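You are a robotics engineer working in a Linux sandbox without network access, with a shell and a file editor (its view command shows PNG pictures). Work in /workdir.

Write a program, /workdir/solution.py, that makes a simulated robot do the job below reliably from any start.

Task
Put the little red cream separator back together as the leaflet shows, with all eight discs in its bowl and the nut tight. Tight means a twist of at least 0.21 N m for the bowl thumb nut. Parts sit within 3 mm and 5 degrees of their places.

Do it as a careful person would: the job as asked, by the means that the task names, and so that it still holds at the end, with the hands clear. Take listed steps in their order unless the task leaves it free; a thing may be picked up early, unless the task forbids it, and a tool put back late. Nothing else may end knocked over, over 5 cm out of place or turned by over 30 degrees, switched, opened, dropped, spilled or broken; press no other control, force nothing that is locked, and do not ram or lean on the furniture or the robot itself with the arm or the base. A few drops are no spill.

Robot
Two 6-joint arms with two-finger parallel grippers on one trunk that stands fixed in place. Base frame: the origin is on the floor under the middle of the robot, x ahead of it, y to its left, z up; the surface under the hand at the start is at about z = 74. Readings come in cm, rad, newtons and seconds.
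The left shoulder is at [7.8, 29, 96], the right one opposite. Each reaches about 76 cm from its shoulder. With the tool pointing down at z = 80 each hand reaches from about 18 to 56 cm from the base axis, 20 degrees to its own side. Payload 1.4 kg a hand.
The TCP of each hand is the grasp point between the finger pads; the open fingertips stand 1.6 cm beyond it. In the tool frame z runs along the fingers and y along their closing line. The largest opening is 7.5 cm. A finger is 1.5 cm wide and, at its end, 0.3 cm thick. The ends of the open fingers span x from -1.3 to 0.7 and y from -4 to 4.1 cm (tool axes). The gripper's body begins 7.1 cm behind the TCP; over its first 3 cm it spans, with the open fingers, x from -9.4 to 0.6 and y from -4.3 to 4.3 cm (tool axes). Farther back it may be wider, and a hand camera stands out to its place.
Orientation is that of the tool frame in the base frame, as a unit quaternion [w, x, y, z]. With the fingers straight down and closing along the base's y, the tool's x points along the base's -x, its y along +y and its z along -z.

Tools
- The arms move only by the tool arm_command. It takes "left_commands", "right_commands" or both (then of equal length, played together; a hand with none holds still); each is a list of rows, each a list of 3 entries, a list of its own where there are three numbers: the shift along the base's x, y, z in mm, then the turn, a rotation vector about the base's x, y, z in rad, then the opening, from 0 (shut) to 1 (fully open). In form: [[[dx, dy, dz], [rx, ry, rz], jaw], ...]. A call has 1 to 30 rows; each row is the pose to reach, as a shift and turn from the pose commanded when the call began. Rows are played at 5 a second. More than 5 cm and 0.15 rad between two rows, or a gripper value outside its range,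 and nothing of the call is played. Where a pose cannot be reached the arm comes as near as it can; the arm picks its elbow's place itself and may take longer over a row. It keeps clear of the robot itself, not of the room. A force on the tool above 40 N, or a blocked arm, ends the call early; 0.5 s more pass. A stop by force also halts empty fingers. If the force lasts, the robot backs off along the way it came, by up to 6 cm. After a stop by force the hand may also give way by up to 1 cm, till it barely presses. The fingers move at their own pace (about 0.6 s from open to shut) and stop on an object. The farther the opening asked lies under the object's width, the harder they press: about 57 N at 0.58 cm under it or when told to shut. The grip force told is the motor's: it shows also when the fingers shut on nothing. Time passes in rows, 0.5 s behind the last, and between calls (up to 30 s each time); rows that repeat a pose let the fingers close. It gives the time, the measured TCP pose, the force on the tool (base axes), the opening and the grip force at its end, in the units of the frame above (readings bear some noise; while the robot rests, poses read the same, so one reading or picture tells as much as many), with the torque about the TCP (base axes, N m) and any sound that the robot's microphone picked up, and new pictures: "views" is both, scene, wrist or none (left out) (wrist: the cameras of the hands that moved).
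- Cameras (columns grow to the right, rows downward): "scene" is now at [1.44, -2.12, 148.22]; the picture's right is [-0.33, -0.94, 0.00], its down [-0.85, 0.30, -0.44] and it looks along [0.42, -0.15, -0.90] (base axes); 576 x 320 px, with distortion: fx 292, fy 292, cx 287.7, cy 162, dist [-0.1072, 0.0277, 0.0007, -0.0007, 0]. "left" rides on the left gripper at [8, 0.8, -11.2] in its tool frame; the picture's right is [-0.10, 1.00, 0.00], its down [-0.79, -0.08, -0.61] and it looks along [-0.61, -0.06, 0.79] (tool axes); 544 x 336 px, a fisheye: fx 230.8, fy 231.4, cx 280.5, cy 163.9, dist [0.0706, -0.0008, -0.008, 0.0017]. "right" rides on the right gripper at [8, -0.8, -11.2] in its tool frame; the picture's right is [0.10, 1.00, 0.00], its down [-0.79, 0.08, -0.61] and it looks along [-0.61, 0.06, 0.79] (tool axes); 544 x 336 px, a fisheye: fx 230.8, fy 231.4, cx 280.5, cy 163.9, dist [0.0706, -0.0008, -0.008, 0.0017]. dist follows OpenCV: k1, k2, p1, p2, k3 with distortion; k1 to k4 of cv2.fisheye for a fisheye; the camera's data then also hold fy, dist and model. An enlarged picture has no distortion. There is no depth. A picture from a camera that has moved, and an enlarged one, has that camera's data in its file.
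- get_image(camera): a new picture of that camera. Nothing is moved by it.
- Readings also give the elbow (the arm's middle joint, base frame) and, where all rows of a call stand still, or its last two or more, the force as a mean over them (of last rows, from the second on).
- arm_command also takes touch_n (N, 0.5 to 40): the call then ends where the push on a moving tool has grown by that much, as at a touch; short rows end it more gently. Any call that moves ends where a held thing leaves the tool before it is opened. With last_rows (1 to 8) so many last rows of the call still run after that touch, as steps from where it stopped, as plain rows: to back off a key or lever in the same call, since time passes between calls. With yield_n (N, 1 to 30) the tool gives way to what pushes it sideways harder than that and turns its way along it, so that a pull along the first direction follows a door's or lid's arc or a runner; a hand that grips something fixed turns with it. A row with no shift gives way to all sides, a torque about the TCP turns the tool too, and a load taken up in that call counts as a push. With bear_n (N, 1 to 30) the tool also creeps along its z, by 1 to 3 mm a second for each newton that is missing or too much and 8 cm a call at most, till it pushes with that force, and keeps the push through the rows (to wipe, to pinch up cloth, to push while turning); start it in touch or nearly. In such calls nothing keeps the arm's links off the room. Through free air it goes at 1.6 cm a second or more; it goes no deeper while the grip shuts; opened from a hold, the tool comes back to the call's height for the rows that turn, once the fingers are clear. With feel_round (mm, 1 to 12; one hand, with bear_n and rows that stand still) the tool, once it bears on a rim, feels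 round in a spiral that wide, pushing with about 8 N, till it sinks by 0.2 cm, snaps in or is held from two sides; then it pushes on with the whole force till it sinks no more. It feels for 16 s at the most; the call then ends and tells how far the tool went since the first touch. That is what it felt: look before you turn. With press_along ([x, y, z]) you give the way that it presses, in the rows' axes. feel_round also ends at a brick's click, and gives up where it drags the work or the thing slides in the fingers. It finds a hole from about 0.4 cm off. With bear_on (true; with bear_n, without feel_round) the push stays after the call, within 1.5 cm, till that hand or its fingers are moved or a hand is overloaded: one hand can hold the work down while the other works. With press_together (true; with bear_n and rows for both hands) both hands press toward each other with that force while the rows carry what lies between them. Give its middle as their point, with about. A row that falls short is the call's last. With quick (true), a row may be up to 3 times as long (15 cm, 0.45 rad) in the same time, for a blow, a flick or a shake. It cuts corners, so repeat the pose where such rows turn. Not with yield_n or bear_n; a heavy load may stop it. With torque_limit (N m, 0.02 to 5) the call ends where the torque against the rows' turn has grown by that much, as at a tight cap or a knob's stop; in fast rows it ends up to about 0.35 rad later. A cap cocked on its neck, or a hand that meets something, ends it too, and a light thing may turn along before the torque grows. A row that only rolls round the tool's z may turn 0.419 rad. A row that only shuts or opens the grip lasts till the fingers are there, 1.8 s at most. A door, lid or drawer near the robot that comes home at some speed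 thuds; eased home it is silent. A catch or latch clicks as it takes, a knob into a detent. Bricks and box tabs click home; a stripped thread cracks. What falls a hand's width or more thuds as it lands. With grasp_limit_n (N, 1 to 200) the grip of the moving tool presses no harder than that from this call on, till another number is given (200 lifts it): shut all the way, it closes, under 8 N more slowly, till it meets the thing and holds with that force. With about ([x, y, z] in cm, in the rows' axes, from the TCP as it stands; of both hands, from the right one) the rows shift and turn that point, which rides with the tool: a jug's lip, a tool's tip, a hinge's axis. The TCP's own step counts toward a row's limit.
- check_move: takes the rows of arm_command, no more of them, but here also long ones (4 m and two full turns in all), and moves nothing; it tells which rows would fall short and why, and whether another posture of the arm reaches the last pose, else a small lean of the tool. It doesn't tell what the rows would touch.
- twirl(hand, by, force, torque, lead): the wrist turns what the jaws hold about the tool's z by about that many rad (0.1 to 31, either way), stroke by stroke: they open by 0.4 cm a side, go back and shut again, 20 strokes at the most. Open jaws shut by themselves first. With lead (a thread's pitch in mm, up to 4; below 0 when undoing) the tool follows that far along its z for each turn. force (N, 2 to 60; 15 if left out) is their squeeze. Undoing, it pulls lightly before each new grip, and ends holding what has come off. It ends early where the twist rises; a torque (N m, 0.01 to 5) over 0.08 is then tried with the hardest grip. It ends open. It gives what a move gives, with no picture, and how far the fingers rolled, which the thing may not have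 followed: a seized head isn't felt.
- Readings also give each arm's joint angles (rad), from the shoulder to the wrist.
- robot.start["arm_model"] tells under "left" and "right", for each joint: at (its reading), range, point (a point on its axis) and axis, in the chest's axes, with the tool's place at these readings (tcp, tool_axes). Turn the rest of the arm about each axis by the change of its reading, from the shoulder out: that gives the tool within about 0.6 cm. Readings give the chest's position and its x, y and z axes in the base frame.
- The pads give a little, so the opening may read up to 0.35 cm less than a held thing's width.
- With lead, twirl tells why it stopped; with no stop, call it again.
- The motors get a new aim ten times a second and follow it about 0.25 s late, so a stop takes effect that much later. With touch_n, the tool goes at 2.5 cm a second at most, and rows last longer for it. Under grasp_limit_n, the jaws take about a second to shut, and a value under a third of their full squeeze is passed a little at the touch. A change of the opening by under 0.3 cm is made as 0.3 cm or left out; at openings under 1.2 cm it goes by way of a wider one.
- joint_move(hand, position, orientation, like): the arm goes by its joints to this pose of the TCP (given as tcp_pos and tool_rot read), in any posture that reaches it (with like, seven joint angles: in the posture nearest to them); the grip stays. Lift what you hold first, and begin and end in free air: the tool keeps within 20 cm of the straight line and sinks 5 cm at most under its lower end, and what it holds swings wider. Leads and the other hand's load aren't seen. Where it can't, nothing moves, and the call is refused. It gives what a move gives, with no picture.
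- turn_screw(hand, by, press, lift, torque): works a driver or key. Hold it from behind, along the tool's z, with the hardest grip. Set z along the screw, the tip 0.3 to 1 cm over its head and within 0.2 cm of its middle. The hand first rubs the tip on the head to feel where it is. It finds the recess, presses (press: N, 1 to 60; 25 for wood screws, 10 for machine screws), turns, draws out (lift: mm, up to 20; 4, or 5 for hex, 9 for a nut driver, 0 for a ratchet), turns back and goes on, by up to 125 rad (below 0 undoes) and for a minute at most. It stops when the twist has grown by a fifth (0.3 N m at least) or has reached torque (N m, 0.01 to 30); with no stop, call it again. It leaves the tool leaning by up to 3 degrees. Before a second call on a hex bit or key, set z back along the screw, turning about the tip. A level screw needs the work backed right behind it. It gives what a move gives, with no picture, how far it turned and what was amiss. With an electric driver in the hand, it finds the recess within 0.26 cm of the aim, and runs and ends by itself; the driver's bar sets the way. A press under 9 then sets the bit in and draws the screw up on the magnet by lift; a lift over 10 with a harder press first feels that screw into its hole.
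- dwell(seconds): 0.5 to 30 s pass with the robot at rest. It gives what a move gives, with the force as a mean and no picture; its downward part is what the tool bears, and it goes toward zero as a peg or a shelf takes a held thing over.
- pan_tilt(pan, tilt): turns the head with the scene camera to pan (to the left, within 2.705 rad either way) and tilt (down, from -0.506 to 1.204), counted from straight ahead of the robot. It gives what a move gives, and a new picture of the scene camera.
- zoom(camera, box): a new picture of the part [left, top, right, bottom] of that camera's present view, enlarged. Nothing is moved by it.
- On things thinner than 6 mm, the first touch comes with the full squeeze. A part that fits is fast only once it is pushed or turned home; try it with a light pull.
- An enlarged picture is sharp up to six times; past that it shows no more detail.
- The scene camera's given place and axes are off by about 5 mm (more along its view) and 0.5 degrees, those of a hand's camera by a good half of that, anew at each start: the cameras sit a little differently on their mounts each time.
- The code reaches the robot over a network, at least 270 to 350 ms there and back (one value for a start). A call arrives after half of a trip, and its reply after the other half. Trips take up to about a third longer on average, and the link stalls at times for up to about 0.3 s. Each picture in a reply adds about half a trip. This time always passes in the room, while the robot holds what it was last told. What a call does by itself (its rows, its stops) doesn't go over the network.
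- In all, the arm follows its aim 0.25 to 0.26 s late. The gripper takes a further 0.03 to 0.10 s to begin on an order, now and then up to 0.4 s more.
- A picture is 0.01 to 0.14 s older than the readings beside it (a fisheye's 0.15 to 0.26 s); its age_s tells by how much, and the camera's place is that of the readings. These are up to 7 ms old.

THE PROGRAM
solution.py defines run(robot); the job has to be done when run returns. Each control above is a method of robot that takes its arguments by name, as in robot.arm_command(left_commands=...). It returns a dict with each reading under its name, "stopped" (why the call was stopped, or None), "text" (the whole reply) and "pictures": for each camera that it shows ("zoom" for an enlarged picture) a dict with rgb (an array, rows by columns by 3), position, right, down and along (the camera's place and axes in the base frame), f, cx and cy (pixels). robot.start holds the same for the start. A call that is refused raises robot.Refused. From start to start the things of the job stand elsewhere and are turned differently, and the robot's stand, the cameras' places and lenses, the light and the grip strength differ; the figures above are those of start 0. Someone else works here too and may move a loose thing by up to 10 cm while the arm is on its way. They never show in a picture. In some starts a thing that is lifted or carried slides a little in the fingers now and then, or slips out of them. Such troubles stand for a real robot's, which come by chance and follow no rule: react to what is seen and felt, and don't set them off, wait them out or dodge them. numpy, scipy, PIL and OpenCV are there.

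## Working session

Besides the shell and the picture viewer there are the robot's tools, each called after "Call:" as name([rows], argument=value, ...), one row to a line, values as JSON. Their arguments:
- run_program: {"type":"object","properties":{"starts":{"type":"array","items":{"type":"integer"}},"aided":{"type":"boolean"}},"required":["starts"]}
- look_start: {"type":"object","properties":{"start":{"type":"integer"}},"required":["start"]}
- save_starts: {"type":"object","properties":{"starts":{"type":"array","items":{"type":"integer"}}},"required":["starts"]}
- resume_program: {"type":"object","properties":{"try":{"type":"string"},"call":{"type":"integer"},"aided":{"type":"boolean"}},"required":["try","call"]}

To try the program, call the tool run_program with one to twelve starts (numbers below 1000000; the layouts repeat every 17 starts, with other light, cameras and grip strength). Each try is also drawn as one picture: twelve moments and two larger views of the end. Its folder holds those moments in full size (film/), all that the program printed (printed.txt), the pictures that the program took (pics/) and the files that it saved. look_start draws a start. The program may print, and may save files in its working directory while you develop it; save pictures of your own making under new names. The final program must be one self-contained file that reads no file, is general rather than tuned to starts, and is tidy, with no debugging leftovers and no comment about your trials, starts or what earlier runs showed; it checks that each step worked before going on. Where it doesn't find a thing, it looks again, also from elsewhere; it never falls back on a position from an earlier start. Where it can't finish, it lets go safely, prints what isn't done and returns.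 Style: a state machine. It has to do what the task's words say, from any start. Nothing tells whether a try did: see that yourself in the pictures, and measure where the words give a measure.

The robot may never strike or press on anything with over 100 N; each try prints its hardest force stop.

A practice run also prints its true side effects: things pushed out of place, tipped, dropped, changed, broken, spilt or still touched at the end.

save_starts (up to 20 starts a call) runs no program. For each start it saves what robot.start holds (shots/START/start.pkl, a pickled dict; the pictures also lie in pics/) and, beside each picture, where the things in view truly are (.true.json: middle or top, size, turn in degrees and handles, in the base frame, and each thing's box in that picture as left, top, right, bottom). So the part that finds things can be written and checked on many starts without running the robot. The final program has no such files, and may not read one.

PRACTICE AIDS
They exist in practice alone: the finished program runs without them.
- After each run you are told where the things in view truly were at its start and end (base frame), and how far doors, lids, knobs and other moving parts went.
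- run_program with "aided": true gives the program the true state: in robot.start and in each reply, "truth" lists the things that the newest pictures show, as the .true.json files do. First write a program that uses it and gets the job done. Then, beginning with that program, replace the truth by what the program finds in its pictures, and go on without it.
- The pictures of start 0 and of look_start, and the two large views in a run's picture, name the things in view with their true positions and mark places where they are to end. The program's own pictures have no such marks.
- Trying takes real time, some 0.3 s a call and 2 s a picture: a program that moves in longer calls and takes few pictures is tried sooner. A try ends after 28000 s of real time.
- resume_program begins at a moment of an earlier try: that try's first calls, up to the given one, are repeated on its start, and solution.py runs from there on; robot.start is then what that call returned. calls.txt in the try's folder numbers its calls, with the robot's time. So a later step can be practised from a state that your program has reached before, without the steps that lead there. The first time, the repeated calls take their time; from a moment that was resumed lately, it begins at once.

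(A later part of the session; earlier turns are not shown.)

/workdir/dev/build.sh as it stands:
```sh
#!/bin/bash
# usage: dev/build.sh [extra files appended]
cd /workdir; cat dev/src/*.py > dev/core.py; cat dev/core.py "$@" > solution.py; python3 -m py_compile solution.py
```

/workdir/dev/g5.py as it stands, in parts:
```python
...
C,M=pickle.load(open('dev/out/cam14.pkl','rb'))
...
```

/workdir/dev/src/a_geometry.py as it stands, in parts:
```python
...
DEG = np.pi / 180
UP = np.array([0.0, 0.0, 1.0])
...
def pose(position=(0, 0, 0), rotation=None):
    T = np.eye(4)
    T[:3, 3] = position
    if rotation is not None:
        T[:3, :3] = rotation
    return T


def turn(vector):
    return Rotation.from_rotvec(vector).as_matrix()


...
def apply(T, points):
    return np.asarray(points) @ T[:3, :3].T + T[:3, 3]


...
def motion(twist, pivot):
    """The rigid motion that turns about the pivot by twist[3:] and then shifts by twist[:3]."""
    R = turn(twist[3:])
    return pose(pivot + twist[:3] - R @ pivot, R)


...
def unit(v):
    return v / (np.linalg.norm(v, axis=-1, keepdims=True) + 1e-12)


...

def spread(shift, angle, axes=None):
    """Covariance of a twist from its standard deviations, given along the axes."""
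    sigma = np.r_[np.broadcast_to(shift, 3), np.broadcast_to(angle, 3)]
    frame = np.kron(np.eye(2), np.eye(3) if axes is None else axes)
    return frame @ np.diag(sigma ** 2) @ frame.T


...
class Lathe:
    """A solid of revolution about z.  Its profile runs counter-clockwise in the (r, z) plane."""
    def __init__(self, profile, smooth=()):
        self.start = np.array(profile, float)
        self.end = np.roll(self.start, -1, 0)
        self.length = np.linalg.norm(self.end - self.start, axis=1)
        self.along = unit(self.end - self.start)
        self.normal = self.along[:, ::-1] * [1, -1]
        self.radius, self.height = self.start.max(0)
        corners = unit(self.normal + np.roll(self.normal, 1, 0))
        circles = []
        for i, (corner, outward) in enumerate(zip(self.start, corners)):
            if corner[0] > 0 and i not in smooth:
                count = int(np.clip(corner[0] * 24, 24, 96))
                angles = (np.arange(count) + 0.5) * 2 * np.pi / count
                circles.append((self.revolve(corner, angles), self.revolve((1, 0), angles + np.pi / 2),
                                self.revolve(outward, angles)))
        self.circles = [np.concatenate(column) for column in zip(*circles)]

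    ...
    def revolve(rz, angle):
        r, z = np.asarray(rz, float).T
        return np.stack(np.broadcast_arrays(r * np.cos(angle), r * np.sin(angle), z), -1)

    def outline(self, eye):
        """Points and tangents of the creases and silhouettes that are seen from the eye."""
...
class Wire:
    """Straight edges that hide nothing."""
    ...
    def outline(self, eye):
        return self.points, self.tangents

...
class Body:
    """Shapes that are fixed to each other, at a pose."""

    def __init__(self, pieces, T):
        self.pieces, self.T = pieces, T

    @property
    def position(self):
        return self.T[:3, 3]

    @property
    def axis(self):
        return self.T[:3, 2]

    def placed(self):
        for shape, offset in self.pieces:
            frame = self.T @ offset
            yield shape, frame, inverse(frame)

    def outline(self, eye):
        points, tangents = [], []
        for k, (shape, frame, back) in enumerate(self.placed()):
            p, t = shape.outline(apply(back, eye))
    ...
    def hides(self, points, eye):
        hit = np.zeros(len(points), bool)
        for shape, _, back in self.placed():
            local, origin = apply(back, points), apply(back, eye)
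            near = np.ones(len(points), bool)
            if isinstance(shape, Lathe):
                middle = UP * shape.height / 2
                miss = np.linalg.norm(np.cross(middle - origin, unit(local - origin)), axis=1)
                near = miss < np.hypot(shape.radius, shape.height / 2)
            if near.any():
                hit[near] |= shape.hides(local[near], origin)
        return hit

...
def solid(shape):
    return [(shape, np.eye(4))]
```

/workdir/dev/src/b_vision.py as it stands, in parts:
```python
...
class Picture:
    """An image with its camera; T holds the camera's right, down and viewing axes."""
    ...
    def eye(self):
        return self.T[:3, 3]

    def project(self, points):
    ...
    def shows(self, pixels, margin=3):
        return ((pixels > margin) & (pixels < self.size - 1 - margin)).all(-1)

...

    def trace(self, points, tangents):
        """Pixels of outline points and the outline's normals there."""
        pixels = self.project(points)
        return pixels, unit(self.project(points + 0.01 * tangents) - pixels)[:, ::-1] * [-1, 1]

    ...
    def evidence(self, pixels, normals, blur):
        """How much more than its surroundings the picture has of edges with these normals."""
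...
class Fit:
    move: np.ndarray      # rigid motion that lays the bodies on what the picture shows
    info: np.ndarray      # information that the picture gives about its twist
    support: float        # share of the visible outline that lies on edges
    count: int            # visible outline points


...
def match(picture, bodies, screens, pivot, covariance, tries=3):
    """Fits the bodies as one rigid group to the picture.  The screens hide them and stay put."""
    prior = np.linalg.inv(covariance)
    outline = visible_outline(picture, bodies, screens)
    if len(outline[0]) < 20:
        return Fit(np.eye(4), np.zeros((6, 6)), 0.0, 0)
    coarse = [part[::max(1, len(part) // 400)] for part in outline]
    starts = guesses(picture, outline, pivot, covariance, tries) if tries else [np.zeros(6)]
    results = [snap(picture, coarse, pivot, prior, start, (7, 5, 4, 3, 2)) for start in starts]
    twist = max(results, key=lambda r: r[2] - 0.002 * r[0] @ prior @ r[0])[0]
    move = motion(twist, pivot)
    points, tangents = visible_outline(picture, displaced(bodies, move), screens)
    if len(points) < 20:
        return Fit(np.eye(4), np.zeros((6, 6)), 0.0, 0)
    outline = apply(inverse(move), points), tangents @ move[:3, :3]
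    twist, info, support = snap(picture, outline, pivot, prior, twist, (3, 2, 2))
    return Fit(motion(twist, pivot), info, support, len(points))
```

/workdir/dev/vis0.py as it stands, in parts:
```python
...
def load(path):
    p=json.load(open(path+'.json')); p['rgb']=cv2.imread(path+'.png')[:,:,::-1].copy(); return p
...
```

View /workdir/dev/out/a.png

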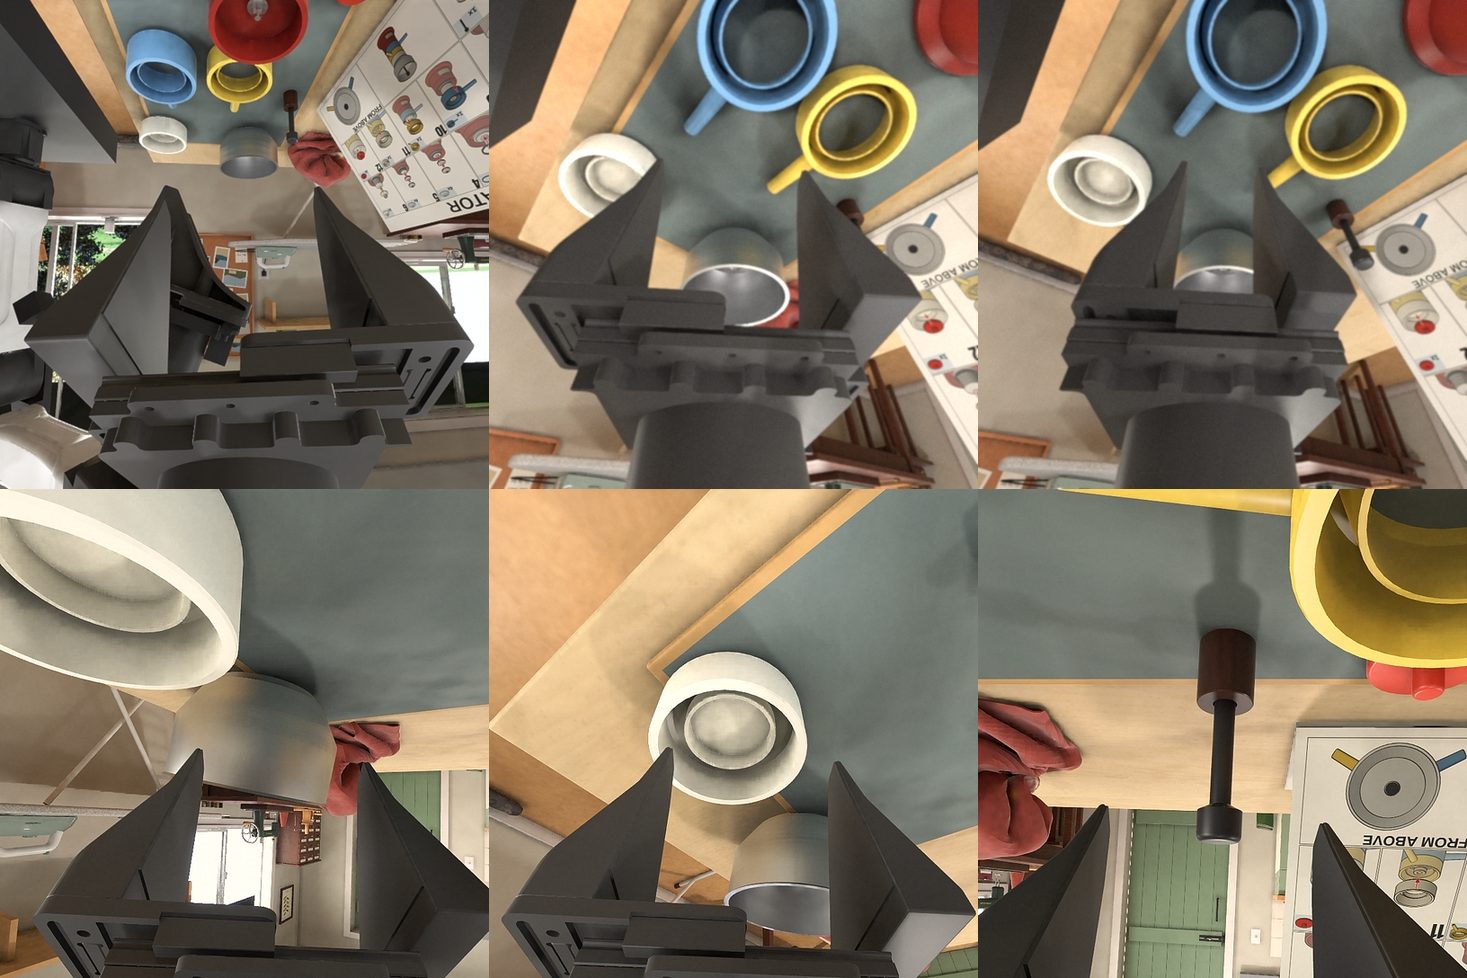

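```bash
cd /workdir && cat dev/shapes0.py dev/g5.py; sed -n 1,60p dev/vis0.py; python3 - <<'E'
import pickle,sys
sys.path.insert(0,'dev')
from shapes0 import *
groups,W=pickle.load(open('dev/out/groups.pkl','rb'))
for i,c in enumerate([c for g in groups[1:] for c in g]): print(i,c.C.round(1),c.M[2].round(2),round(c.f),c.rgb.shape,end=' | ')
print(len(groups[0]))
E
```

```text
from vis0 import *
stand=Shape([(0,0),(6.8,0),(6.8,1.1),(5.6,1.8),(5.2,6),(5.2,9),(4.6,9),(4.6,5.5),(1.1,5.5),(1.1,6.5),(.45,6.5),(.45,7.6),(.32,7.8),(0,7.8)])
base=Shape([(0,0),(1.2,0),(1.2,1.4),(2.6,1.5),(3.1,2),(3.1,2.4),(2.5,2.4),(2.5,2.85),(1.1,2.85),(1.1,3.8),(.65,3.8),(.65,9.6),(.54,9.77),(0,9.77)])
ring=Shape([(2.55,0),(2.95,0),(2.95,.4),(2.55,.4)])
disc=Shape([(.75,.95),(2.3,0),(2.45,0),(2.45,.2),(1.1,1.2),(.75,1.2)])
div=Shape([(.75,.95),(2.3,0),(2.45,0),(2.45,.2),(1.1,1.2),(1.1,2.2),(.75,2.2)])
hood=Shape([(.75,5.5),(2.7,3.8),(2.7,0),(2.95,0),(2.95,4),(1.6,5.3),(1.6,6),(.75,6)])
def spout(h,hi): return Shape([(3.4,0),(4.4,0),(4.4,.6),(5.2,.6),(5.2,h),(4.6,h),(4.6,1),(3.6,1),(3.6,hi),(3.4,hi)])
blue=spout(5.2,4);yel=spout(4.2,3)
cham=Shape([(0,0),(4.4,0),(4.4,.6),(5.2,.6),(5.2,4.3),(4.6,4.3),(4.6,1),(3.2,1),(3.2,2.5),(2.9,2.5),(2.9,1),(0,1)])
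nut=Shape([(.7,0),(1.6,0),(1.6,1.2),(.7,1.2)])
W={'stand':Body(stand,(51,-15,74.9)),'base':Body(base,(52.7,-1.4,74.9)),'ring':Body(ring,(60,6.5,75.9)),'div':Body(div,(52.2,6.5,76.1)),'hood':Body(hood,(56.2,14.6,74.9)),
'blue':Body(blue,(38.5,-30.05,74.9)),'yel':Body(yel,(50.5,-30.05,74.9)),'cham':Body(cham,(38.4,-57.7,74.9)),'nut':Body(nut,(50.3,25,74.9))}
for i,(x,y) in enumerate([(x,y) for x in(37,44.5) for y in(-1.5,6.5,14.5,22.5)]): W[f'disc{i}']=Body(disc,(x,y,76.1))
W['mat']=Lines([(33,29.4,74.9),(64.4,29.4,74.9),(64.4,-59.4,74.9),(33,-59.4,74.9)])
import sys; sys.path.insert(0,'dev')
from shapes0 import *
import shapes0,pickle,glob
idx,st=pickle.load(open(glob.glob('runs/005*/data.pkl')[0],'rb')); loc=pickle.load(open('dev/out/loc5.pkl','rb'))
W['mat']=Lines([(32.95,29.15,74.9),(64.05,29.15,74.9),(64.05,-59.15,74.9),(32.95,-59.15,74.9)])
C,M=pickle.load(open('dev/out/cam14.pkl','rb'))
sc=[Cam(load(f'runs/004_start14/pics/{i:03d}_zoom')) for i in range(1,11)]
for c in sc: c.C=C;c.M=M
groups=[sc]
for e,l in zip(idx,loc):
    if e['zooms']:
        g=[Cam(z) for z in e['zooms']]
        for c in g: c.C,c.M=l[0],l[1]
        groups.append(g)
for f in(['015_zoom','017_zoom'],['031_zoom'],['035_zoom']):
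    g=[Cam(load('runs/004_start14/pics/'+n)) for n in f]; full=Cam(load('runs/004_start14/pics/'+{'015':'014_right','031':'030_left','035':'034_left'}[f[0][:3]])); localize(full,list(W.values()),3)
    for c in g: c.C,c.M=full.C,full.M
    groups.append(g)
def fit_vertices(names,L,pri=30.):
    sh=W[names[0]].shape; n=len(sh.p); H=np.eye(2*n)*pri; b=np.zeros(2*n); sup=np.zeros(n)
    for g in groups:
        for cam in g:
            for nm in names:
                B=W[nm]
                if not cam.inside(cam.project(B.p),-100) or (B.p-cam.C)@cam.M[2]<3: continue
                P,T,I=B.contour(cam.C,.15); ok=cam.inside(cam.project(P),4)
                for o in W.values():
                    if o is not B and np.linalg.norm(o.p-B.p)<20: ok&=~o.blocked(P,cam.C)
                P,T,I=P[ok],T[ok],I[ok]
                if not len(P): continue
                u,nn=normals(cam,P,T); r,w=edges(cam,u,nn,L); w=w/(1+(r/(L/2))**2)**2
                Q=(P-B.p)@B.R; rad=Q*[1,1,0]; rad/=np.linalg.norm(rad,axis=1)[:,None]; rad=rad@B.R.T
                gr=((cam.project(P+1e-3*rad)-u)*nn).sum(1)*1e3; gz=((cam.project(P+1e-3*B.R[:,2])-u)*nn).sum(1)*1e3
                J=np.zeros((len(P),2*n)); i0=I%100; i1=(i0+1)%n
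                t=np.where(I>=100,np.linalg.norm(np.stack([np.hypot(Q[:,0],Q[:,1]),Q[:,2]],1)-sh.p[i0],axis=1)/sh.len[i0],0); k=np.arange(len(P))
                J[k,2*i0]+=gr*(1-t);J[k,2*i0+1]+=gz*(1-t);J[k,2*i1]+=gr*t;J[k,2*i1+1]+=gz*t
                H+=(J.T*w)@J; b+=J.T@(w*r); np.add.at(sup,i0[I<100],w[I<100])
    new=Shape(sh.p+np.linalg.solve(H,b).reshape(-1,2)*(sh.p[:,:1]>0))
    for nm in names: W[nm].shape=new
    return sup
sets=[['stand'],['base'],['ring'],['div'],['hood'],['blue'],['yel'],['cham'],['nut'],[f'disc{i}' for i in range(8)]]
for it,L in enumerate((6,6,4,4,3,2)):
    if it%2==0:
        for g in groups: fit_cam(g,list(W.values()),(4,3,2),prior=(300,3e5))
    sups=[fit_vertices(s,L,3000.) for s in sets]
for s,sup in zip(sets,sups): print(s[0],' '.join(f'({r:.2f},{z:.2f}|{int(k)})' for (r,z),k in zip(W[s[0]].shape.p,sup)))
pickle.dump((groups,W),open('dev/out/groups.pkl','wb'))
import numpy as np, cv2, json
from scipy.spatial.transform import Rotation as Rot
from scipy.ndimage import map_coordinates
from scipy.optimize import least_squares
np.set_printoptions(precision=3,suppress=True,linewidth=160)
class Cam:
    def __init__(s,p,sigma=0.8):
        s.C=np.array(p['position'],float); M=np.array([p['right'],p['down'],p['along']],float)
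        u,_,v=np.linalg.svd(M); s.M=u@v
        s.f=p['f']; s.fy=p.get('fy',p['f']); s.cx=p['cx']; s.cy=p['cy']; s.model=p.get('model'); s.k=p.get('dist')
        s.rgb=p['rgb']; s.img=cv2.GaussianBlur(np.sqrt(s.rgb.astype(np.float32)+8)*16,(0,0),sigma)
        s.H,s.W=s.rgb.shape[:2]
    def project(s,X):
        c=(np.asarray(X)-s.C)@s.M.T; k=s.k
        if s.model=='fisheye':
            r=np.hypot(c[...,0],c[...,1]); t=np.arctan2(r,c[...,2])
            q=t*(1+k[0]*t**2+k[1]*t**4+k[2]*t**6+k[3]*t**8)/np.maximum(r,1e-9); x,y=c[...,0]*q,c[...,1]*q
        else:
            z=np.maximum(c[...,2],1e-3); x,y=c[...,0]/z,c[...,1]/z
            if s.model=='radial':
                r2=x*x+y*y; q=1+k[0]*r2+k[1]*r2**2+k[4]*r2**3
                x,y=x*q+2*k[2]*x*y+k[3]*(r2+2*x*x),y*q+k[2]*(r2+2*y*y)+2*k[3]*x*y
        return np.stack([s.f*x+s.cx,s.fy*y+s.cy],-1)
    def sample(s,uv):
        sh=uv.shape[:-1]; uv=uv.reshape(-1,2).astype(np.float32); n=len(uv); m=-(-n//1024)
        pad=np.zeros((m*1024,2),np.float32); pad[:n]=uv
        return cv2.remap(s.img,pad.reshape(m,1024,2),None,cv2.INTER_LINEAR,borderMode=cv2.BORDER_REPLICATE).reshape(-1,3)[:n].reshape(*sh,3)
    def inside(s,uv,m=2): return (uv[...,0]>m)&(uv[...,0]<s.W-1-m)&(uv[...,1]>m)&(uv[...,1]<s.H-1-m)
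def load(path):
    p=json.load(open(path+'.json')); p['rgb']=cv2.imread(path+'.png')[:,:,::-1].copy(); return p
def heat(cams,c,rs,zs,n=90):
    a=np.linspace(0,2*np.pi,n,endpoint=False); out=0
    for cam in cams:
        R,Z,A=np.meshgrid(rs,zs,a)
        P=np.stack([c[0]+R*np.cos(A),c[1]+R*np.sin(A),c[2]+Z],-1); T=np.stack([-np.sin(A),np.cos(A),0*A],-1)
        u=cam.project(P); t=cam.project(P+0.01*T)-u; t/=np.linalg.norm(t,axis=-1,keepdims=True); nn=np.stack([-t[...,1],t[...,0]],-1)
        gn=np.linalg.norm(cam.sample(u+nn*.7)-cam.sample(u-nn*.7),axis=-1); gt=np.linalg.norm(cam.sample(u+t*.7)-cam.sample(u-t*.7),axis=-1)
        g=np.clip(gn-2*gt,0,None); g=g/(g+8)*cam.inside(u)
        out=out+g.mean(-1)
    return out/len(cams)

class Shape:
    """Solid of revolution; the profile runs counter-clockwise in the (r, z) plane."""
    def __init__(s,pts,mute=()):
        s.p=np.array(pts,float); s.a=s.p; s.b=np.roll(s.p,-1,0); d=s.b-s.a
        s.len=np.linalg.norm(d,axis=1); s.n=np.stack([d[:,1],-d[:,0]],1)/s.len[:,None]
        vn=s.n+np.roll(s.n,1,0); s.vn=vn/np.linalg.norm(vn,axis=1)[:,None]
        s.mute=set(mute); s.R=s.p[:,0].max(); s.H=s.p[:,1].max()
    def blocked(s,P,C):
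        D=C-P; D/=np.linalg.norm(D,axis=1)[:,None]; hit=np.zeros(len(P),bool)
        pp=P[:,0]**2+P[:,1]**2; pd=P[:,0]*D[:,0]+P[:,1]*D[:,1]; dd=D[:,0]**2+D[:,1]**2
        with np.errstate(all='ignore'):
            for (r0,z0),(r1,z1) in zip(s.a,s.b):
                if r0==0 and r1==0: continue
                if abs(z1-z0)<1e-6:
                    t=(z0-P[:,2])/D[:,2]; r2=pp+2*t*pd+t*t*dd
                    hit|=(t>0)&(r2>=min(r0,r1)**2)&(r2<=max(r0,r1)**2); continue
                k=(r1-r0)/(z1-z0); e=r0+k*(P[:,2]-z0); g=k*D[:,2]
                A=dd-g*g; B=pd-e*g; q=np.sqrt(B*B-A*(pp-e*e))
                for t in((-B+q)/A,(-B-q)/A):
0 [30.3 27.6 86. ] [ 0.96 -0.18 -0.21] 1046 (544, 544, 3) | 1 [34.6 22.3 86.7] [ 0.93 -0.33 -0.14] 591 (544, 544, 3) | 2 [28.2 19.5 87.8] [ 0.84 -0.49 -0.22] 808 (544, 544, 3) | 3 [35.4 16.2 85.8] [ 0.86 -0.49 -0.14] 816 (544, 544, 3) | 4 [35.4 16.2 85.8] [ 0.86 -0.49 -0.14] 1046 (544, 544, 3) | 5 [34.4 12.1 87. ] [ 0.8  -0.59 -0.06] 398 (544, 544, 3) | 6 [ 36.3 -49.3  98. ] [ 0.81 -0.43 -0.4 ] 354 (544, 544, 3) | 7 [ 31.8 -46.2  85.7] [ 0.89 -0.46 -0.07] 351 (544, 544, 3) | 8 [ 28.3 -48.4  95.6] [ 0.59 -0.43 -0.68] 353 (544, 544, 3) | 9 [ 41.3 -35.7  87.2] [ 0.99 -0.1  -0.07] 463 (544, 544, 3) | 10 [ 41.3 -35.7  87.2] [ 0.99 -0.1  -0.07] 589 (544, 544, 3) | 11 [ 39.4 -30.9  95. ] [ 0.78  0.05 -0.62] 354 (544, 544, 3) | 12 [ 30.3 -30.8  97.3] [ 0.6   0.05 -0.8 ] 354 (544, 544, 3) | 13 [ 27.3 -23.4  90. ] [ 0.92  0.37 -0.15] 308 (544, 544, 3) | 14 [ 39.2 -19.6 101. ] [ 0.72  0.32 -0.62] 354 (544, 544, 3) | 15 [ 39.2 -19.6 101. ] [ 0.72  0.32 -0.62] 1049 (544, 544, 3) | 16 [36.1 12.5 92.3] [ 0.61 -0.4  -0.68] 622 (544, 544, 3) | 17 [35.9 11.1 90.9] [ 0.79 -0.6  -0.14] 475 (544, 544, 3) | 10
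```

```bash
cd /workdir && python3 - <<'E'
import pickle,sys
sys.path.insert(0,'dev')
from shapes0 import *
groups,W=pickle.load(open('dev/out/groups.pkl','rb'))
cams=[c for g in groups[1:] for c in g]
def crop(c,X,r,size=380):
    u=c.project(np.array(X)); k=r*c.f/np.linalg.norm(np.array(X)-c.C)
    M=np.array([[2*k/size,0,u[0]-k],[0,2*k/size,u[1]-k]]); im=cv2.warpAffine(c.rgb,M,(size,size),flags=cv2.INTER_CUBIC|cv2.WARP_INVERSE_MAP)
    return im if c.M[1,2]<0 else im[::-1,::-1]
def best(X): return min(groups[0],key=lambda c:np.linalg.norm(c.project(np.array(X))-[288,160]))
T=(54,-61,79);F=(61,-28,76)
ims=[crop(best(T),T,9),crop(cams[6],T,9),crop(cams[7],T,9),crop(best(F),F,3.5),crop(cams[10],F,3.5),crop(cams[11],(50.5,-33,77),9)]
cv2.imwrite('dev/out/a.png',np.vstack([np.hstack(ims[:3]),np.hstack(ims[3:])])[:,:,::-1])
E
```

```text
(no output)
```

View /workdir/dev/out/a.png

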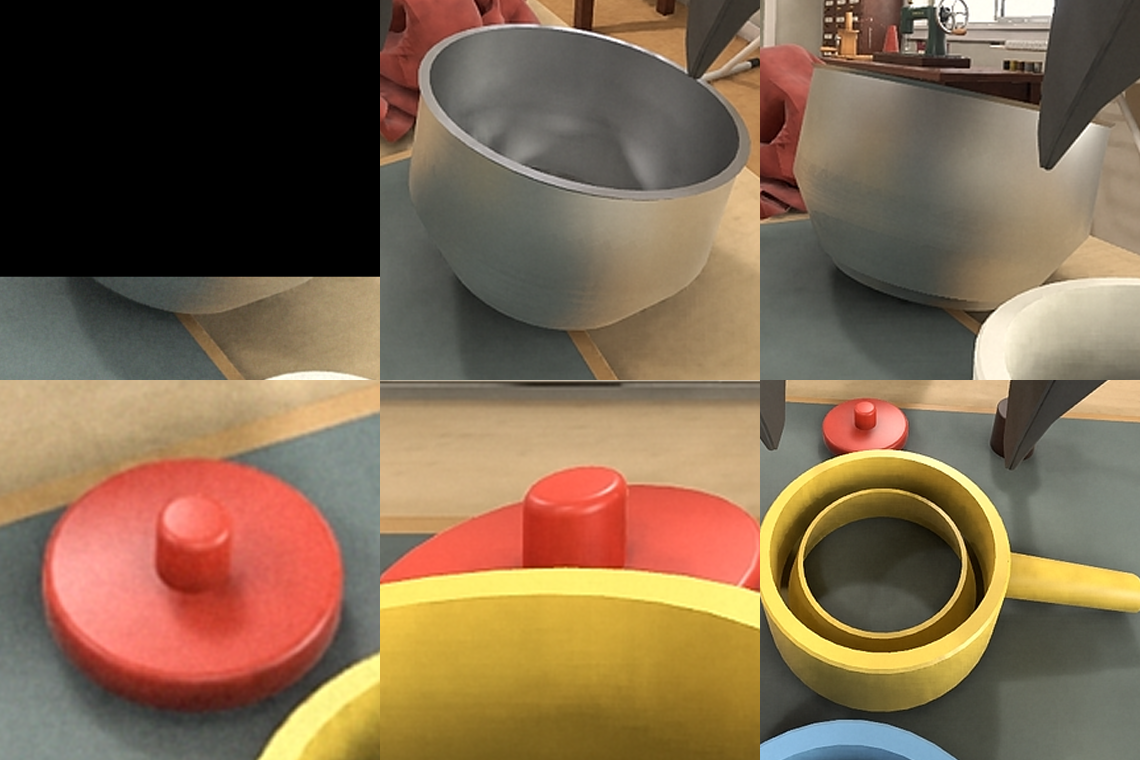

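```bash
cd /workdir
python3 - <<'E'
import pickle,sys
sys.path.insert(0,'dev')
from shapes0 import *
groups,W=pickle.load(open('dev/out/groups.pkl','rb'))
for k in ['stand','base','ring','div','hood','blue','yel','cham','nut','disc0']: print(k,W[k].shape.p.round(2).tolist())
cams=[c for g in groups[1:] for c in g]
def unwarp(cam,c,R,z0,z1,k,s=None):
    d=np.array(c)-cam.C; d[2]=0; d/=np.linalg.norm(d); s=np.array([d[1],-d[0],0]) if s is None else np.array(s)
    r,z=np.meshgrid(np.arange(-R,R,1/k),np.arange(z1,z0,-1/k)); u=cam.project(np.array(c)+r[...,None]*s+z[...,None]*[0,0,1]).astype(np.float32)
    im=cv2.remap(cam.rgb,u,None,cv2.INTER_CUBIC); im=(255*(im/255.)**.7).astype(np.uint8)
    for zz in range(int(np.ceil(z0)),int(z1)+1):
        for rr in range(-int(R),int(R)+1): cv2.drawMarker(im,(int((rr+R)*k),int((z1-zz)*k)),(0,255,0) if zz%5 and rr else (255,0,0),cv2.MARKER_CROSS,5)
    return im
L=[(cams[11],(50.5,-38.05,74.9),4,-1,6,50,(0,-1,0)),(cams[12],(38.5,-38.05,74.9),4,-1,6,50,(0,-1,0)),(cams[13],(45.4,-15,74.9),4,0,7,50,(0,-1,0))]
ims=[unwarp(*l) for l in L]; h=max(i.shape[0] for i in ims)
cv2.imwrite('dev/out/a.png',np.hstack([np.pad(i,((0,h-i.shape[0]),(0,4),(0,0))) for i in ims])[:,:,::-1])
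import pickle
s=pickle.load(open('shots/0/start.pkl','rb')); print(s['arm_model']['left']['range'],s['arm_model']['right']['range']); print([k for k in s if 'head' in k], s['head pan, tilt'])
E
```

```text
stand [[0.0, 0.0], [6.74, 0.04], [6.77, 1.17], [5.61, 2.02], [5.21, 5.98], [5.19, 8.98], [4.59, 9.02], [4.69, 5.49], [1.03, 5.47], [1.1, 6.43], [0.48, 6.42], [0.47, 7.55], [0.3, 7.83], [0.0, 7.8]]
base [[0.0, 0.0], [1.39, 0.04], [1.21, 1.4], [2.69, 1.63], [3.09, 1.79], [3.09, 2.37], [2.53, 2.41], [2.4, 2.8], [1.09, 2.8], [1.09, 3.7], [0.69, 3.7], [0.69, 9.58], [0.55, 9.77], [0.0, 9.77]]
ring [[2.57, 0.01], [2.94, 0.02], [2.93, 0.37], [2.57, 0.4]]
div [[0.79, 0.97], [2.3, 0.0], [2.45, -0.02], [2.42, 0.22], [1.1, 1.19], [1.11, 2.21], [0.74, 2.2]]
hood [[0.85, 5.57], [2.7, 3.8], [2.7, 0.0], [2.95, 0.02], [2.95, 4.0], [1.59, 5.21], [1.6, 6.0], [0.73, 6.01]]
blue [[3.45, 0.01], [4.4, 0.0], [4.4, 0.6], [5.22, 0.68], [5.22, 5.08], [4.6, 5.19], [4.62, 1.0], [3.52, 0.94], [3.62, 3.98], [3.4, 3.98]]
yel [[3.41, -0.09], [4.4, 0.0], [4.4, 0.6], [5.21, 0.71], [5.21, 4.12], [4.59, 4.21], [4.63, 1.03], [3.46, 0.93], [3.61, 3.01], [3.39, 3.01]]
cham [[0.0, 0.0], [4.4, 0.0], [4.4, 0.6], [5.2, 0.75], [5.22, 4.27], [4.6, 4.35], [4.68, 0.89], [3.24, 1.0], [3.23, 2.34], [3.01, 2.48], [2.94, 0.94], [0.0, 1.0]]
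nut [[0.7, 0.0], [1.55, 0.04], [1.6, 1.19], [0.72, 1.26]]
disc0 [[0.85, 0.95], [2.32, 0.01], [2.4, -0.05], [2.42, 0.23], [1.1, 1.21], [0.75, 1.21]]
[[-2.58309, 3.01942], [-1.53589, 2.05949], [0.0, 0.0], [0.03491, 3.05433], [-1.53589, 1.53589], [0.03491, 3.10669], [-2.05949, 2.05949]] [[-2.58309, 3.01942], [-1.53589, 2.05949], [0.0, 0.0], [0.03491, 3.05433], [-1.53589, 1.53589], [0.03491, 3.10669], [-2.05949, 2.05949]]
['head pan, tilt'] [-0.337, 1.11]
```

View /workdir/dev/out/a.png

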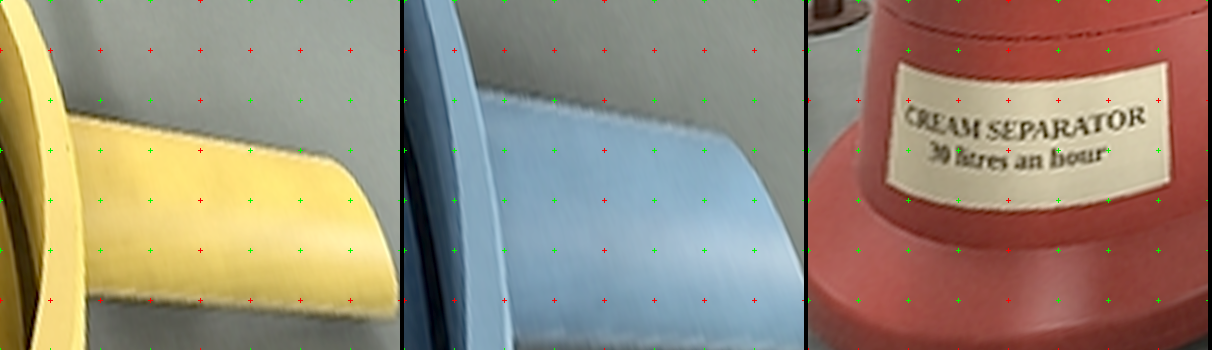

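```bash
cd /workdir && cat > dev/src/c_parts.py <<'E'

# ---------------------------------------------------------------- the parts

TABLE, MAT = 74.0, 74.9


def rod(radius, top, bottom=0.0):
    return Lathe([(0, bottom), (radius, bottom), (radius, top), (0, top)])


def stand_pieces():
    """The stand with its label, which is on the +x side."""
    body = Lathe([(0, 0), (6.78, 0), (6.78, 1.2), (5.6, 2), (5.2, 6), (5.2, 9), (4.6, 9), (4.6, 6), (1.1, 6),
                  (1.1, 6.4), (0.48, 6.4), (0.48, 7.55), (0.3, 7.8), (0, 7.8)], smooth=(3, 4, 7))
    arc = np.linspace(-30, 30, 13) * DEG
    lower, upper = Lathe.revolve((5.58, 2.8), arc), Lathe.revolve((5.33, 5.2), -arc)
    return solid(body) + solid(Wire([*lower, *upper, lower[0]], 0.25))


def spout_pieces(height):
    """A spout with its tube along +x."""
    body = Lathe([(4.2, 0), (4.5, 0), (4.5, 0.7), (5.2, 0.7), (5.2, height - 0.05), (4.6, height), (4.6, 1.0),
                  (4.3, 1.0), (3.6, height - 1.2), (3.4, height - 1.2)], smooth=(1, 2, 6, 7))
    tube = Lathe([(0, 0), (0.94, 0), (0.8, 6.1), (0, 6.1)], smooth=(1,))
    return solid(body) + [(tube, pose((5.15, 0, 1.92), turn([0, 96.5 * DEG, 0])))]


def cone_pieces(top):
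    return solid(Lathe([(0.75, 0.97), (2.3, 0), (2.42, 0), (2.42, 0.22), (1.1, 1.2)]
                       + [(1.1, top)] * (top > 1.2) + [(0.75, top)], smooth=(0, 1)))


PEG = solid(Lathe([(0, 0), (1.5, 0), (1.5, 1.2), (0.62, 1.2), (0.62, 2.7), (0.3, 3.0), (0, 3.0)]))
BARS = [(rod(0.5, 7.4), pose((3.7, side * 1.7, 0.5), turn([0, -90 * DEG, 0]))) for side in (-1, 1)]
SOCKET = solid(rod(1.4, 3.5))

COLOURS = {
    "red": lambda r, g, b: r > 1.7 * np.maximum(g, b),
    "blue": lambda r, g, b: b > 1.35 * r,
    "yellow": lambda r, g, b: (g > 1.55 * b) & (r < 1.6 * g),
    "white": lambda r, g, b: (g > 110) & (r < 1.3 * b) & (b < 1.15 * r),
    "steel": lambda r, g, b: (r < 1.4 * b) & (b < 1.3 * r) & (g > 30),
    "black": lambda r, g, b: np.maximum(r, g) < 75,
}


@dataclass(eq=False)
class Kind:
    name: str
    pieces: list
    colour: str
    rest: float = 0.0       # height over the mat at which its holder bears it
    holder: list = None
    count: int = 1

    @property
    def shape(self):
        return self.pieces[0][0]


STAND = Kind("stand", stand_pieces(), "red")
BASE = Kind("bowl base", solid(Lathe(
    [(0, 0), (1.4, 0), (1.4, 1.8), (3.1, 1.8), (3.1, 2.4), (2.53, 2.4), (2.4, 2.8), (1.1, 2.8), (1.1, 3.7),
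     (0.7, 3.7), (0.7, 9.58), (0.55, 9.77), (0, 9.77)])), "steel")
RING = Kind("bowl ring", solid(Lathe(
    [(2.62, 0.05), (2.75, 0), (2.88, 0.05), (2.94, 0.19), (2.88, 0.33), (2.75, 0.38), (2.62, 0.33), (2.56, 0.19)],
    smooth=(0, 1, 2, 4, 5, 6))), "black", 1.0, BARS)
DISC = Kind("cone disc", cone_pieces(1.2), "steel", 1.2, PEG, 8)
DIVIDER = Kind("dividing disc", cone_pieces(2.2), "white", 1.2, PEG)
HOOD = Kind("bowl hood", solid(Lathe(
    [(0.73, 5.2), (2.65, 3.8), (2.65, 0), (2.95, 0), (2.95, 4), (1.6, 5.2), (1.6, 6), (0.73, 6)],
    smooth=(0, 1))), "steel")
NUT = Kind("thumb nut", solid(Lathe([(0.72, 0), (1.58, 0), (1.58, 1.2), (0.72, 1.2)])), "yellow")
SKIM_SPOUT = Kind("skim milk spout", spout_pieces(5.2), "blue")
CREAM_SPOUT = Kind("cream spout", spout_pieces(4.2), "yellow")
CHAMBER = Kind("float chamber", solid(Lathe(
    [(0, 0), (4.5, 0), (4.5, 0.7), (5.2, 0.7), (5.2, 4.27), (4.6, 4.33), (4.6, 1), (3.23, 1), (3.23, 2.4),
     (3, 2.45), (3, 1), (0, 1)], smooth=(1, 2, 6, 7))), "white")
FLOAT = Kind("float", solid(Lathe(
    [(0, 0), (2.65, 0), (2.65, 0.9), (0.62, 1.05), (0.62, 2.2), (0, 2.2)])), "red")
TANK = Kind("tank", solid(Lathe(
    [(0, 0), (4.5, 0), (4.5, 0.7), (5.2, 0.7), (7, 4), (7, 8.5), (6.6, 8.5), (6.6, 4), (4.8, 1.2), (0, 1.2)],
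    smooth=(1, 2, 4, 7, 8))), "steel")
PLUG = Kind("plug", solid(Lathe(
    [(0, 0), (0.5, 0), (0.5, 8.6), (1.1, 8.6), (1.1, 10.2), (0, 10.2)])), "black", 0.5, SOCKET)
KINDS = [STAND, SKIM_SPOUT, CREAM_SPOUT, TANK, CHAMBER, BASE, DIVIDER, DISC, HOOD, RING, FLOAT, PLUG, NUT]
E
python3 - <<'E'
import re
p='/workdir/dev/src/a_geometry.py'; s=open(p).read()
s=s.replace('''def spread(shift, angle, axes=None):''','''def carried(offset):
    """Turns a twist about one point into the same twist about the point at this offset from it."""
    matrix = np.eye(6)
    matrix[:3, 3:] = np.cross(np.eye(3), offset).T
    return matrix


def spread(shift, angle, axes=None):''')
s=s.replace('''        self.radius, self.height = self.start.max(0)
''','''        self.radius, self.height = self.start.max(0)
        self.middle = UP * self.height / 2
''')
s=s.replace('''                middle = UP * shape.height / 2
                miss = np.linalg.norm(np.cross(middle - origin, unit(local - origin)), axis=1)
''','''                miss = np.linalg.norm(np.cross(shape.middle - origin, unit(local - origin)), axis=1)
''')
s=s.replace('''    @property
    def axis(self):
        return self.T[:3, 2]
''','''    @property
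    def axis(self):
        return self.T[:3, 2]

    @property
    def middle(self):
        shape, offset = self.pieces[0]
        return apply(self.T @ offset, shape.middle)
''')
open(p,'w').write(s)

p='/workdir/dev/src/b_vision.py'; s=open(p).read()
s=s.replace('''    move: np.ndarray      # rigid motion that lays the bodies on what the picture shows
    info: np.ndarray      # information that the picture gives about its twist
''','''    twist: np.ndarray     # lays the bodies on what the picture shows
    info: np.ndarray      # information that the picture gives about the twist
''')
s=s.replace("return Fit(np.eye(4), np.zeros((6, 6)), 0.0, 0)","return Fit(np.zeros(6), np.zeros((6, 6)), 0.0, 0)")
s=s.replace("return Fit(motion(twist, pivot), info, support, len(points))","return Fit(twist, info, support, len(points))")
s=s.replace('''    def trace(self, points, tangents):''','''    def coloured(self, pixels, colour):
        """Tells which pixels have the colour."""
        if colour not in self.maps:
            smooth = cv2.blur(self.rgb, (2, 2)).astype(np.float32)
            self.maps[colour] = np.pad(COLOURS[colour](*smooth.transpose(2, 0, 1)), 1)
        at = np.clip(pixels + 1.5, 0, self.size + 1).astype(int)
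        return self.maps[colour][at[..., 1], at[..., 0]]

    def trace(self, points, tangents):''')
s+='''

def search(picture, kind, centre, reach, count):
    """Likely places of an upright part at the height of the centre, within reach (x, y) of it, best first."""
    distance = np.linalg.norm(centre - picture.eye)
    tile = distance / 7
    cells = int(np.ceil(picture.focal[0] / 7 / 3.5))
    steps = (np.arange(cells) + 0.5) * tile / cells - tile / 2
    offsets = np.stack(np.meshgrid(steps, steps, 0), -1).reshape(-1, 3)
    places, scores = [np.zeros((0, 3))], [np.zeros(0)]
    for x, y in itertools.product(*[np.arange(-r + tile / 2, r + tile / 2, tile) for r in reach]):
        body = Body(solid(kind.shape), pose(centre + [x, y, 0]))
        if not picture.shows(picture.project(body.middle), -picture.focal[0] / 14):
            continue
        surface = body.surface(picture.eye)
        surface = surface[::max(1, len(surface) // 24)]
        share = picture.coloured(picture.project(surface + offsets[:, None]), kind.colour).mean(1)
        likely = share > 0.4
        if likely.any():
            points, tangents = body.outline(picture.eye)
            thin = max(1, len(points) // 100)
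            pixels, normals = picture.trace(points[::thin], tangents[::thin])
            shifts = picture.project(body.middle + offsets[likely]) - picture.project(body.middle)
            places.append(body.position + offsets[likely])
            scores.append(picture.evidence(pixels + shifts[:, None], normals, 2.0).mean(1) * share[likely])
    places, scores = np.concatenate(places), np.concatenate(scores)
    best = []
    while len(best) < count and len(scores) and scores.max() > 0.02:
        best.append(places[scores.argmax()])
        scores[np.linalg.norm(places - best[-1], axis=1) < 0.7 * kind.shape.radius] = 0
    return best
'''
open(p,'w').write(s)
E
cat > dev/t2.py <<'E'
import sys,pickle,time; sys.path.insert(0,'dev')
from core import *
np.set_printoptions(precision=2,suppress=True,linewidth=170)
for st in sys.argv[1:]:
    d=pickle.load(open(f'runs/007_start{st}/data.pkl','rb'))
    full=Picture(d['scene']); Z=[Picture(z) for z in d['z'][:3]]
    t=time.time(); c=search(full,STAND,np.array([45,-10,MAT]),(30,40),2); print(st,c,time.time()-t)
    S=c[0]
    for k in KINDS:
        t=time.time(); res=[]
        for z in Z:
            for p in search(z,k,S+[0,0,k.rest],(28,55),k.count+1):
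                b=Body(solid(k.shape),pose(p)); f=match(z,[b],[],p,spread([.3,.3,.1],[.01,.01,1e-3]),tries=0)
                res.append((f.support,f.count,p+f.twist[:3]-S))
        res.sort(key=lambda r:-r[0])
        print(k.name,'%.2fs'%(time.time()-t),' '.join('%.2f/%d(%.0f,%.0f)'%(s,n,p[0],p[1]) for s,n,p in res[:k.count+4]))
E
dev/build.sh; python3 dev/t2.py 2 11
```

```text
2 [array([ 45.16, -10.63,  74.9 ]), array([ 40.05, -10.63,  74.9 ])] 0.14465665817260742
stand 0.45s 0.67/491(0,-0)
skim milk spout 0.37s 0.85/437(-12,-15) 0.82/511(-12,-15)
cream spout 0.35s 0.87/490(-0,-15) 0.87/490(-0,-15)
tank 0.79s 0.56/299(4,-37) 0.18/264(7,-40) 0.18/286(-0,-15) 0.15/236(0,11) 0.09/236(-10,28)
float chamber 0.73s 0.71/459(-15,-39) 0.23/468(9,13) 0.15/417(9,-12) 0.15/459(9,-12) 0.10/467(2,21)
bowl base 0.79s 0.69/366(9,13) 0.28/367(1,21) 0.27/367(1,21) 0.24/370(-14,29) 0.22/366(-15,-39)
dividing disc 0.73s 0.80/161(2,21) 0.77/161(2,21) 0.61/161(-13,13) 0.52/161(-6,13) 0.23/154(6,-37)
cone disc 1.26s 0.80/137(-14,13) 0.78/138(-6,21) 0.77/137(-6,29) 0.77/138(-13,21) 0.77/138(-6,37) 0.75/138(-6,21) 0.73/138(-13,37) 0.73/138(-6,13) 0.73/137(-13,29) 0.73/138(-6,13) 0.72/73(-14,13) 0.65/137(2,21)
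bowl hood 0.91s 0.34/226(8,12) 0.34/224(-16,-38) 0.28/224(8,20) 0.27/224(8,20) 0.19/221(12,-38)
bowl ring 0.51s 0.73/97(9,21) 0.69/97(9,21) 0.31/120(-12,-16) 0.31/101(-0,-16) 0.31/120(-13,-16)
float 0.59s 0.70/151(10,-13) 0.69/151(10,-13) 0.29/127(20,-38) 0.19/150(2,-1) 0.17/111(-0,4)
plug 0.56s 0.47/142(9,-22) 0.28/136(-15,-19) 0.24/135(-15,-17) 0.17/119(6,19) 0.15/143(-3,-51)
thumb nut 0.50s 0.70/98(3,38) 0.29/98(3,37) 0.16/98(-3,-12) 0.13/97(5,-17) 0.13/97(5,-17)
11 [array([52.33, -0.4 , 74.9 ]), array([ 75.85, -44.38,  74.9 ])] 0.18518447875976562
stand 0.69s 0.75/494(-1,-0)
skim milk spout 0.57s 0.86/483(-13,-15) 0.86/509(-13,-15)
cream spout 0.55s 0.86/490(-1,-15) 0.85/489(-1,-15)
tank 0.97s 0.51/298(1,-39) 0.13/242(-7,13) 0.12/282(-10,-25) 0.12/241(-7,13) 0.11/288(-1,11)
float chamber 0.88s 0.70/468(-17,-41) 0.16/350(22,-16) 0.16/327(18,11) 0.09/468(-1,21) 0.08/449(-0,22)
bowl base 0.93s 0.61/364(8,13) 0.29/273(23,-14) 0.24/366(-1,21) 0.23/366(-8,21) 0.22/366(-17,-41)
dividing disc 0.73s 0.75/156(0,21) 0.72/156(0,21) 0.54/161(-15,29) 0.48/158(-7,21) 0.26/153(23,-14)
cone disc 0.94s 0.79/137(-15,21) 0.79/138(-7,29) 0.79/138(-15,29) 0.76/138(-15,37) 0.75/138(-8,37) 0.75/138(-7,13) 0.74/138(-15,13) 0.74/137(-7,21) 0.73/137(-7,21) 0.72/138(-7,13) 0.70/101(-15,13) 0.60/138(0,21)
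bowl hood 0.67s 0.59/200(12,35) 0.26/225(-18,-40) 0.25/224(6,13) 0.23/223(6,20) 0.15/224(-1,21)
bowl ring 0.49s 0.69/92(8,21) 0.65/92(8,21) 0.37/100(-1,-16) 0.35/117(-13,-16) 0.33/117(-13,-16)
float 0.47s 0.63/151(10,-13) 0.59/151(10,-13) 0.22/103(19,-39) 0.21/107(5,2) 0.19/150(3,-0)
plug 0.48s 0.51/141(9,-23) 0.50/141(9,-23) 0.29/136(-11,-12) 0.26/136(-13,-12)
thumb nut 0.50s 0.63/96(0,35) 0.36/96(-1,34) 0.17/97(-3,-18) 0.16/97(-3,-18) 0.15/98(-1,-26)
```

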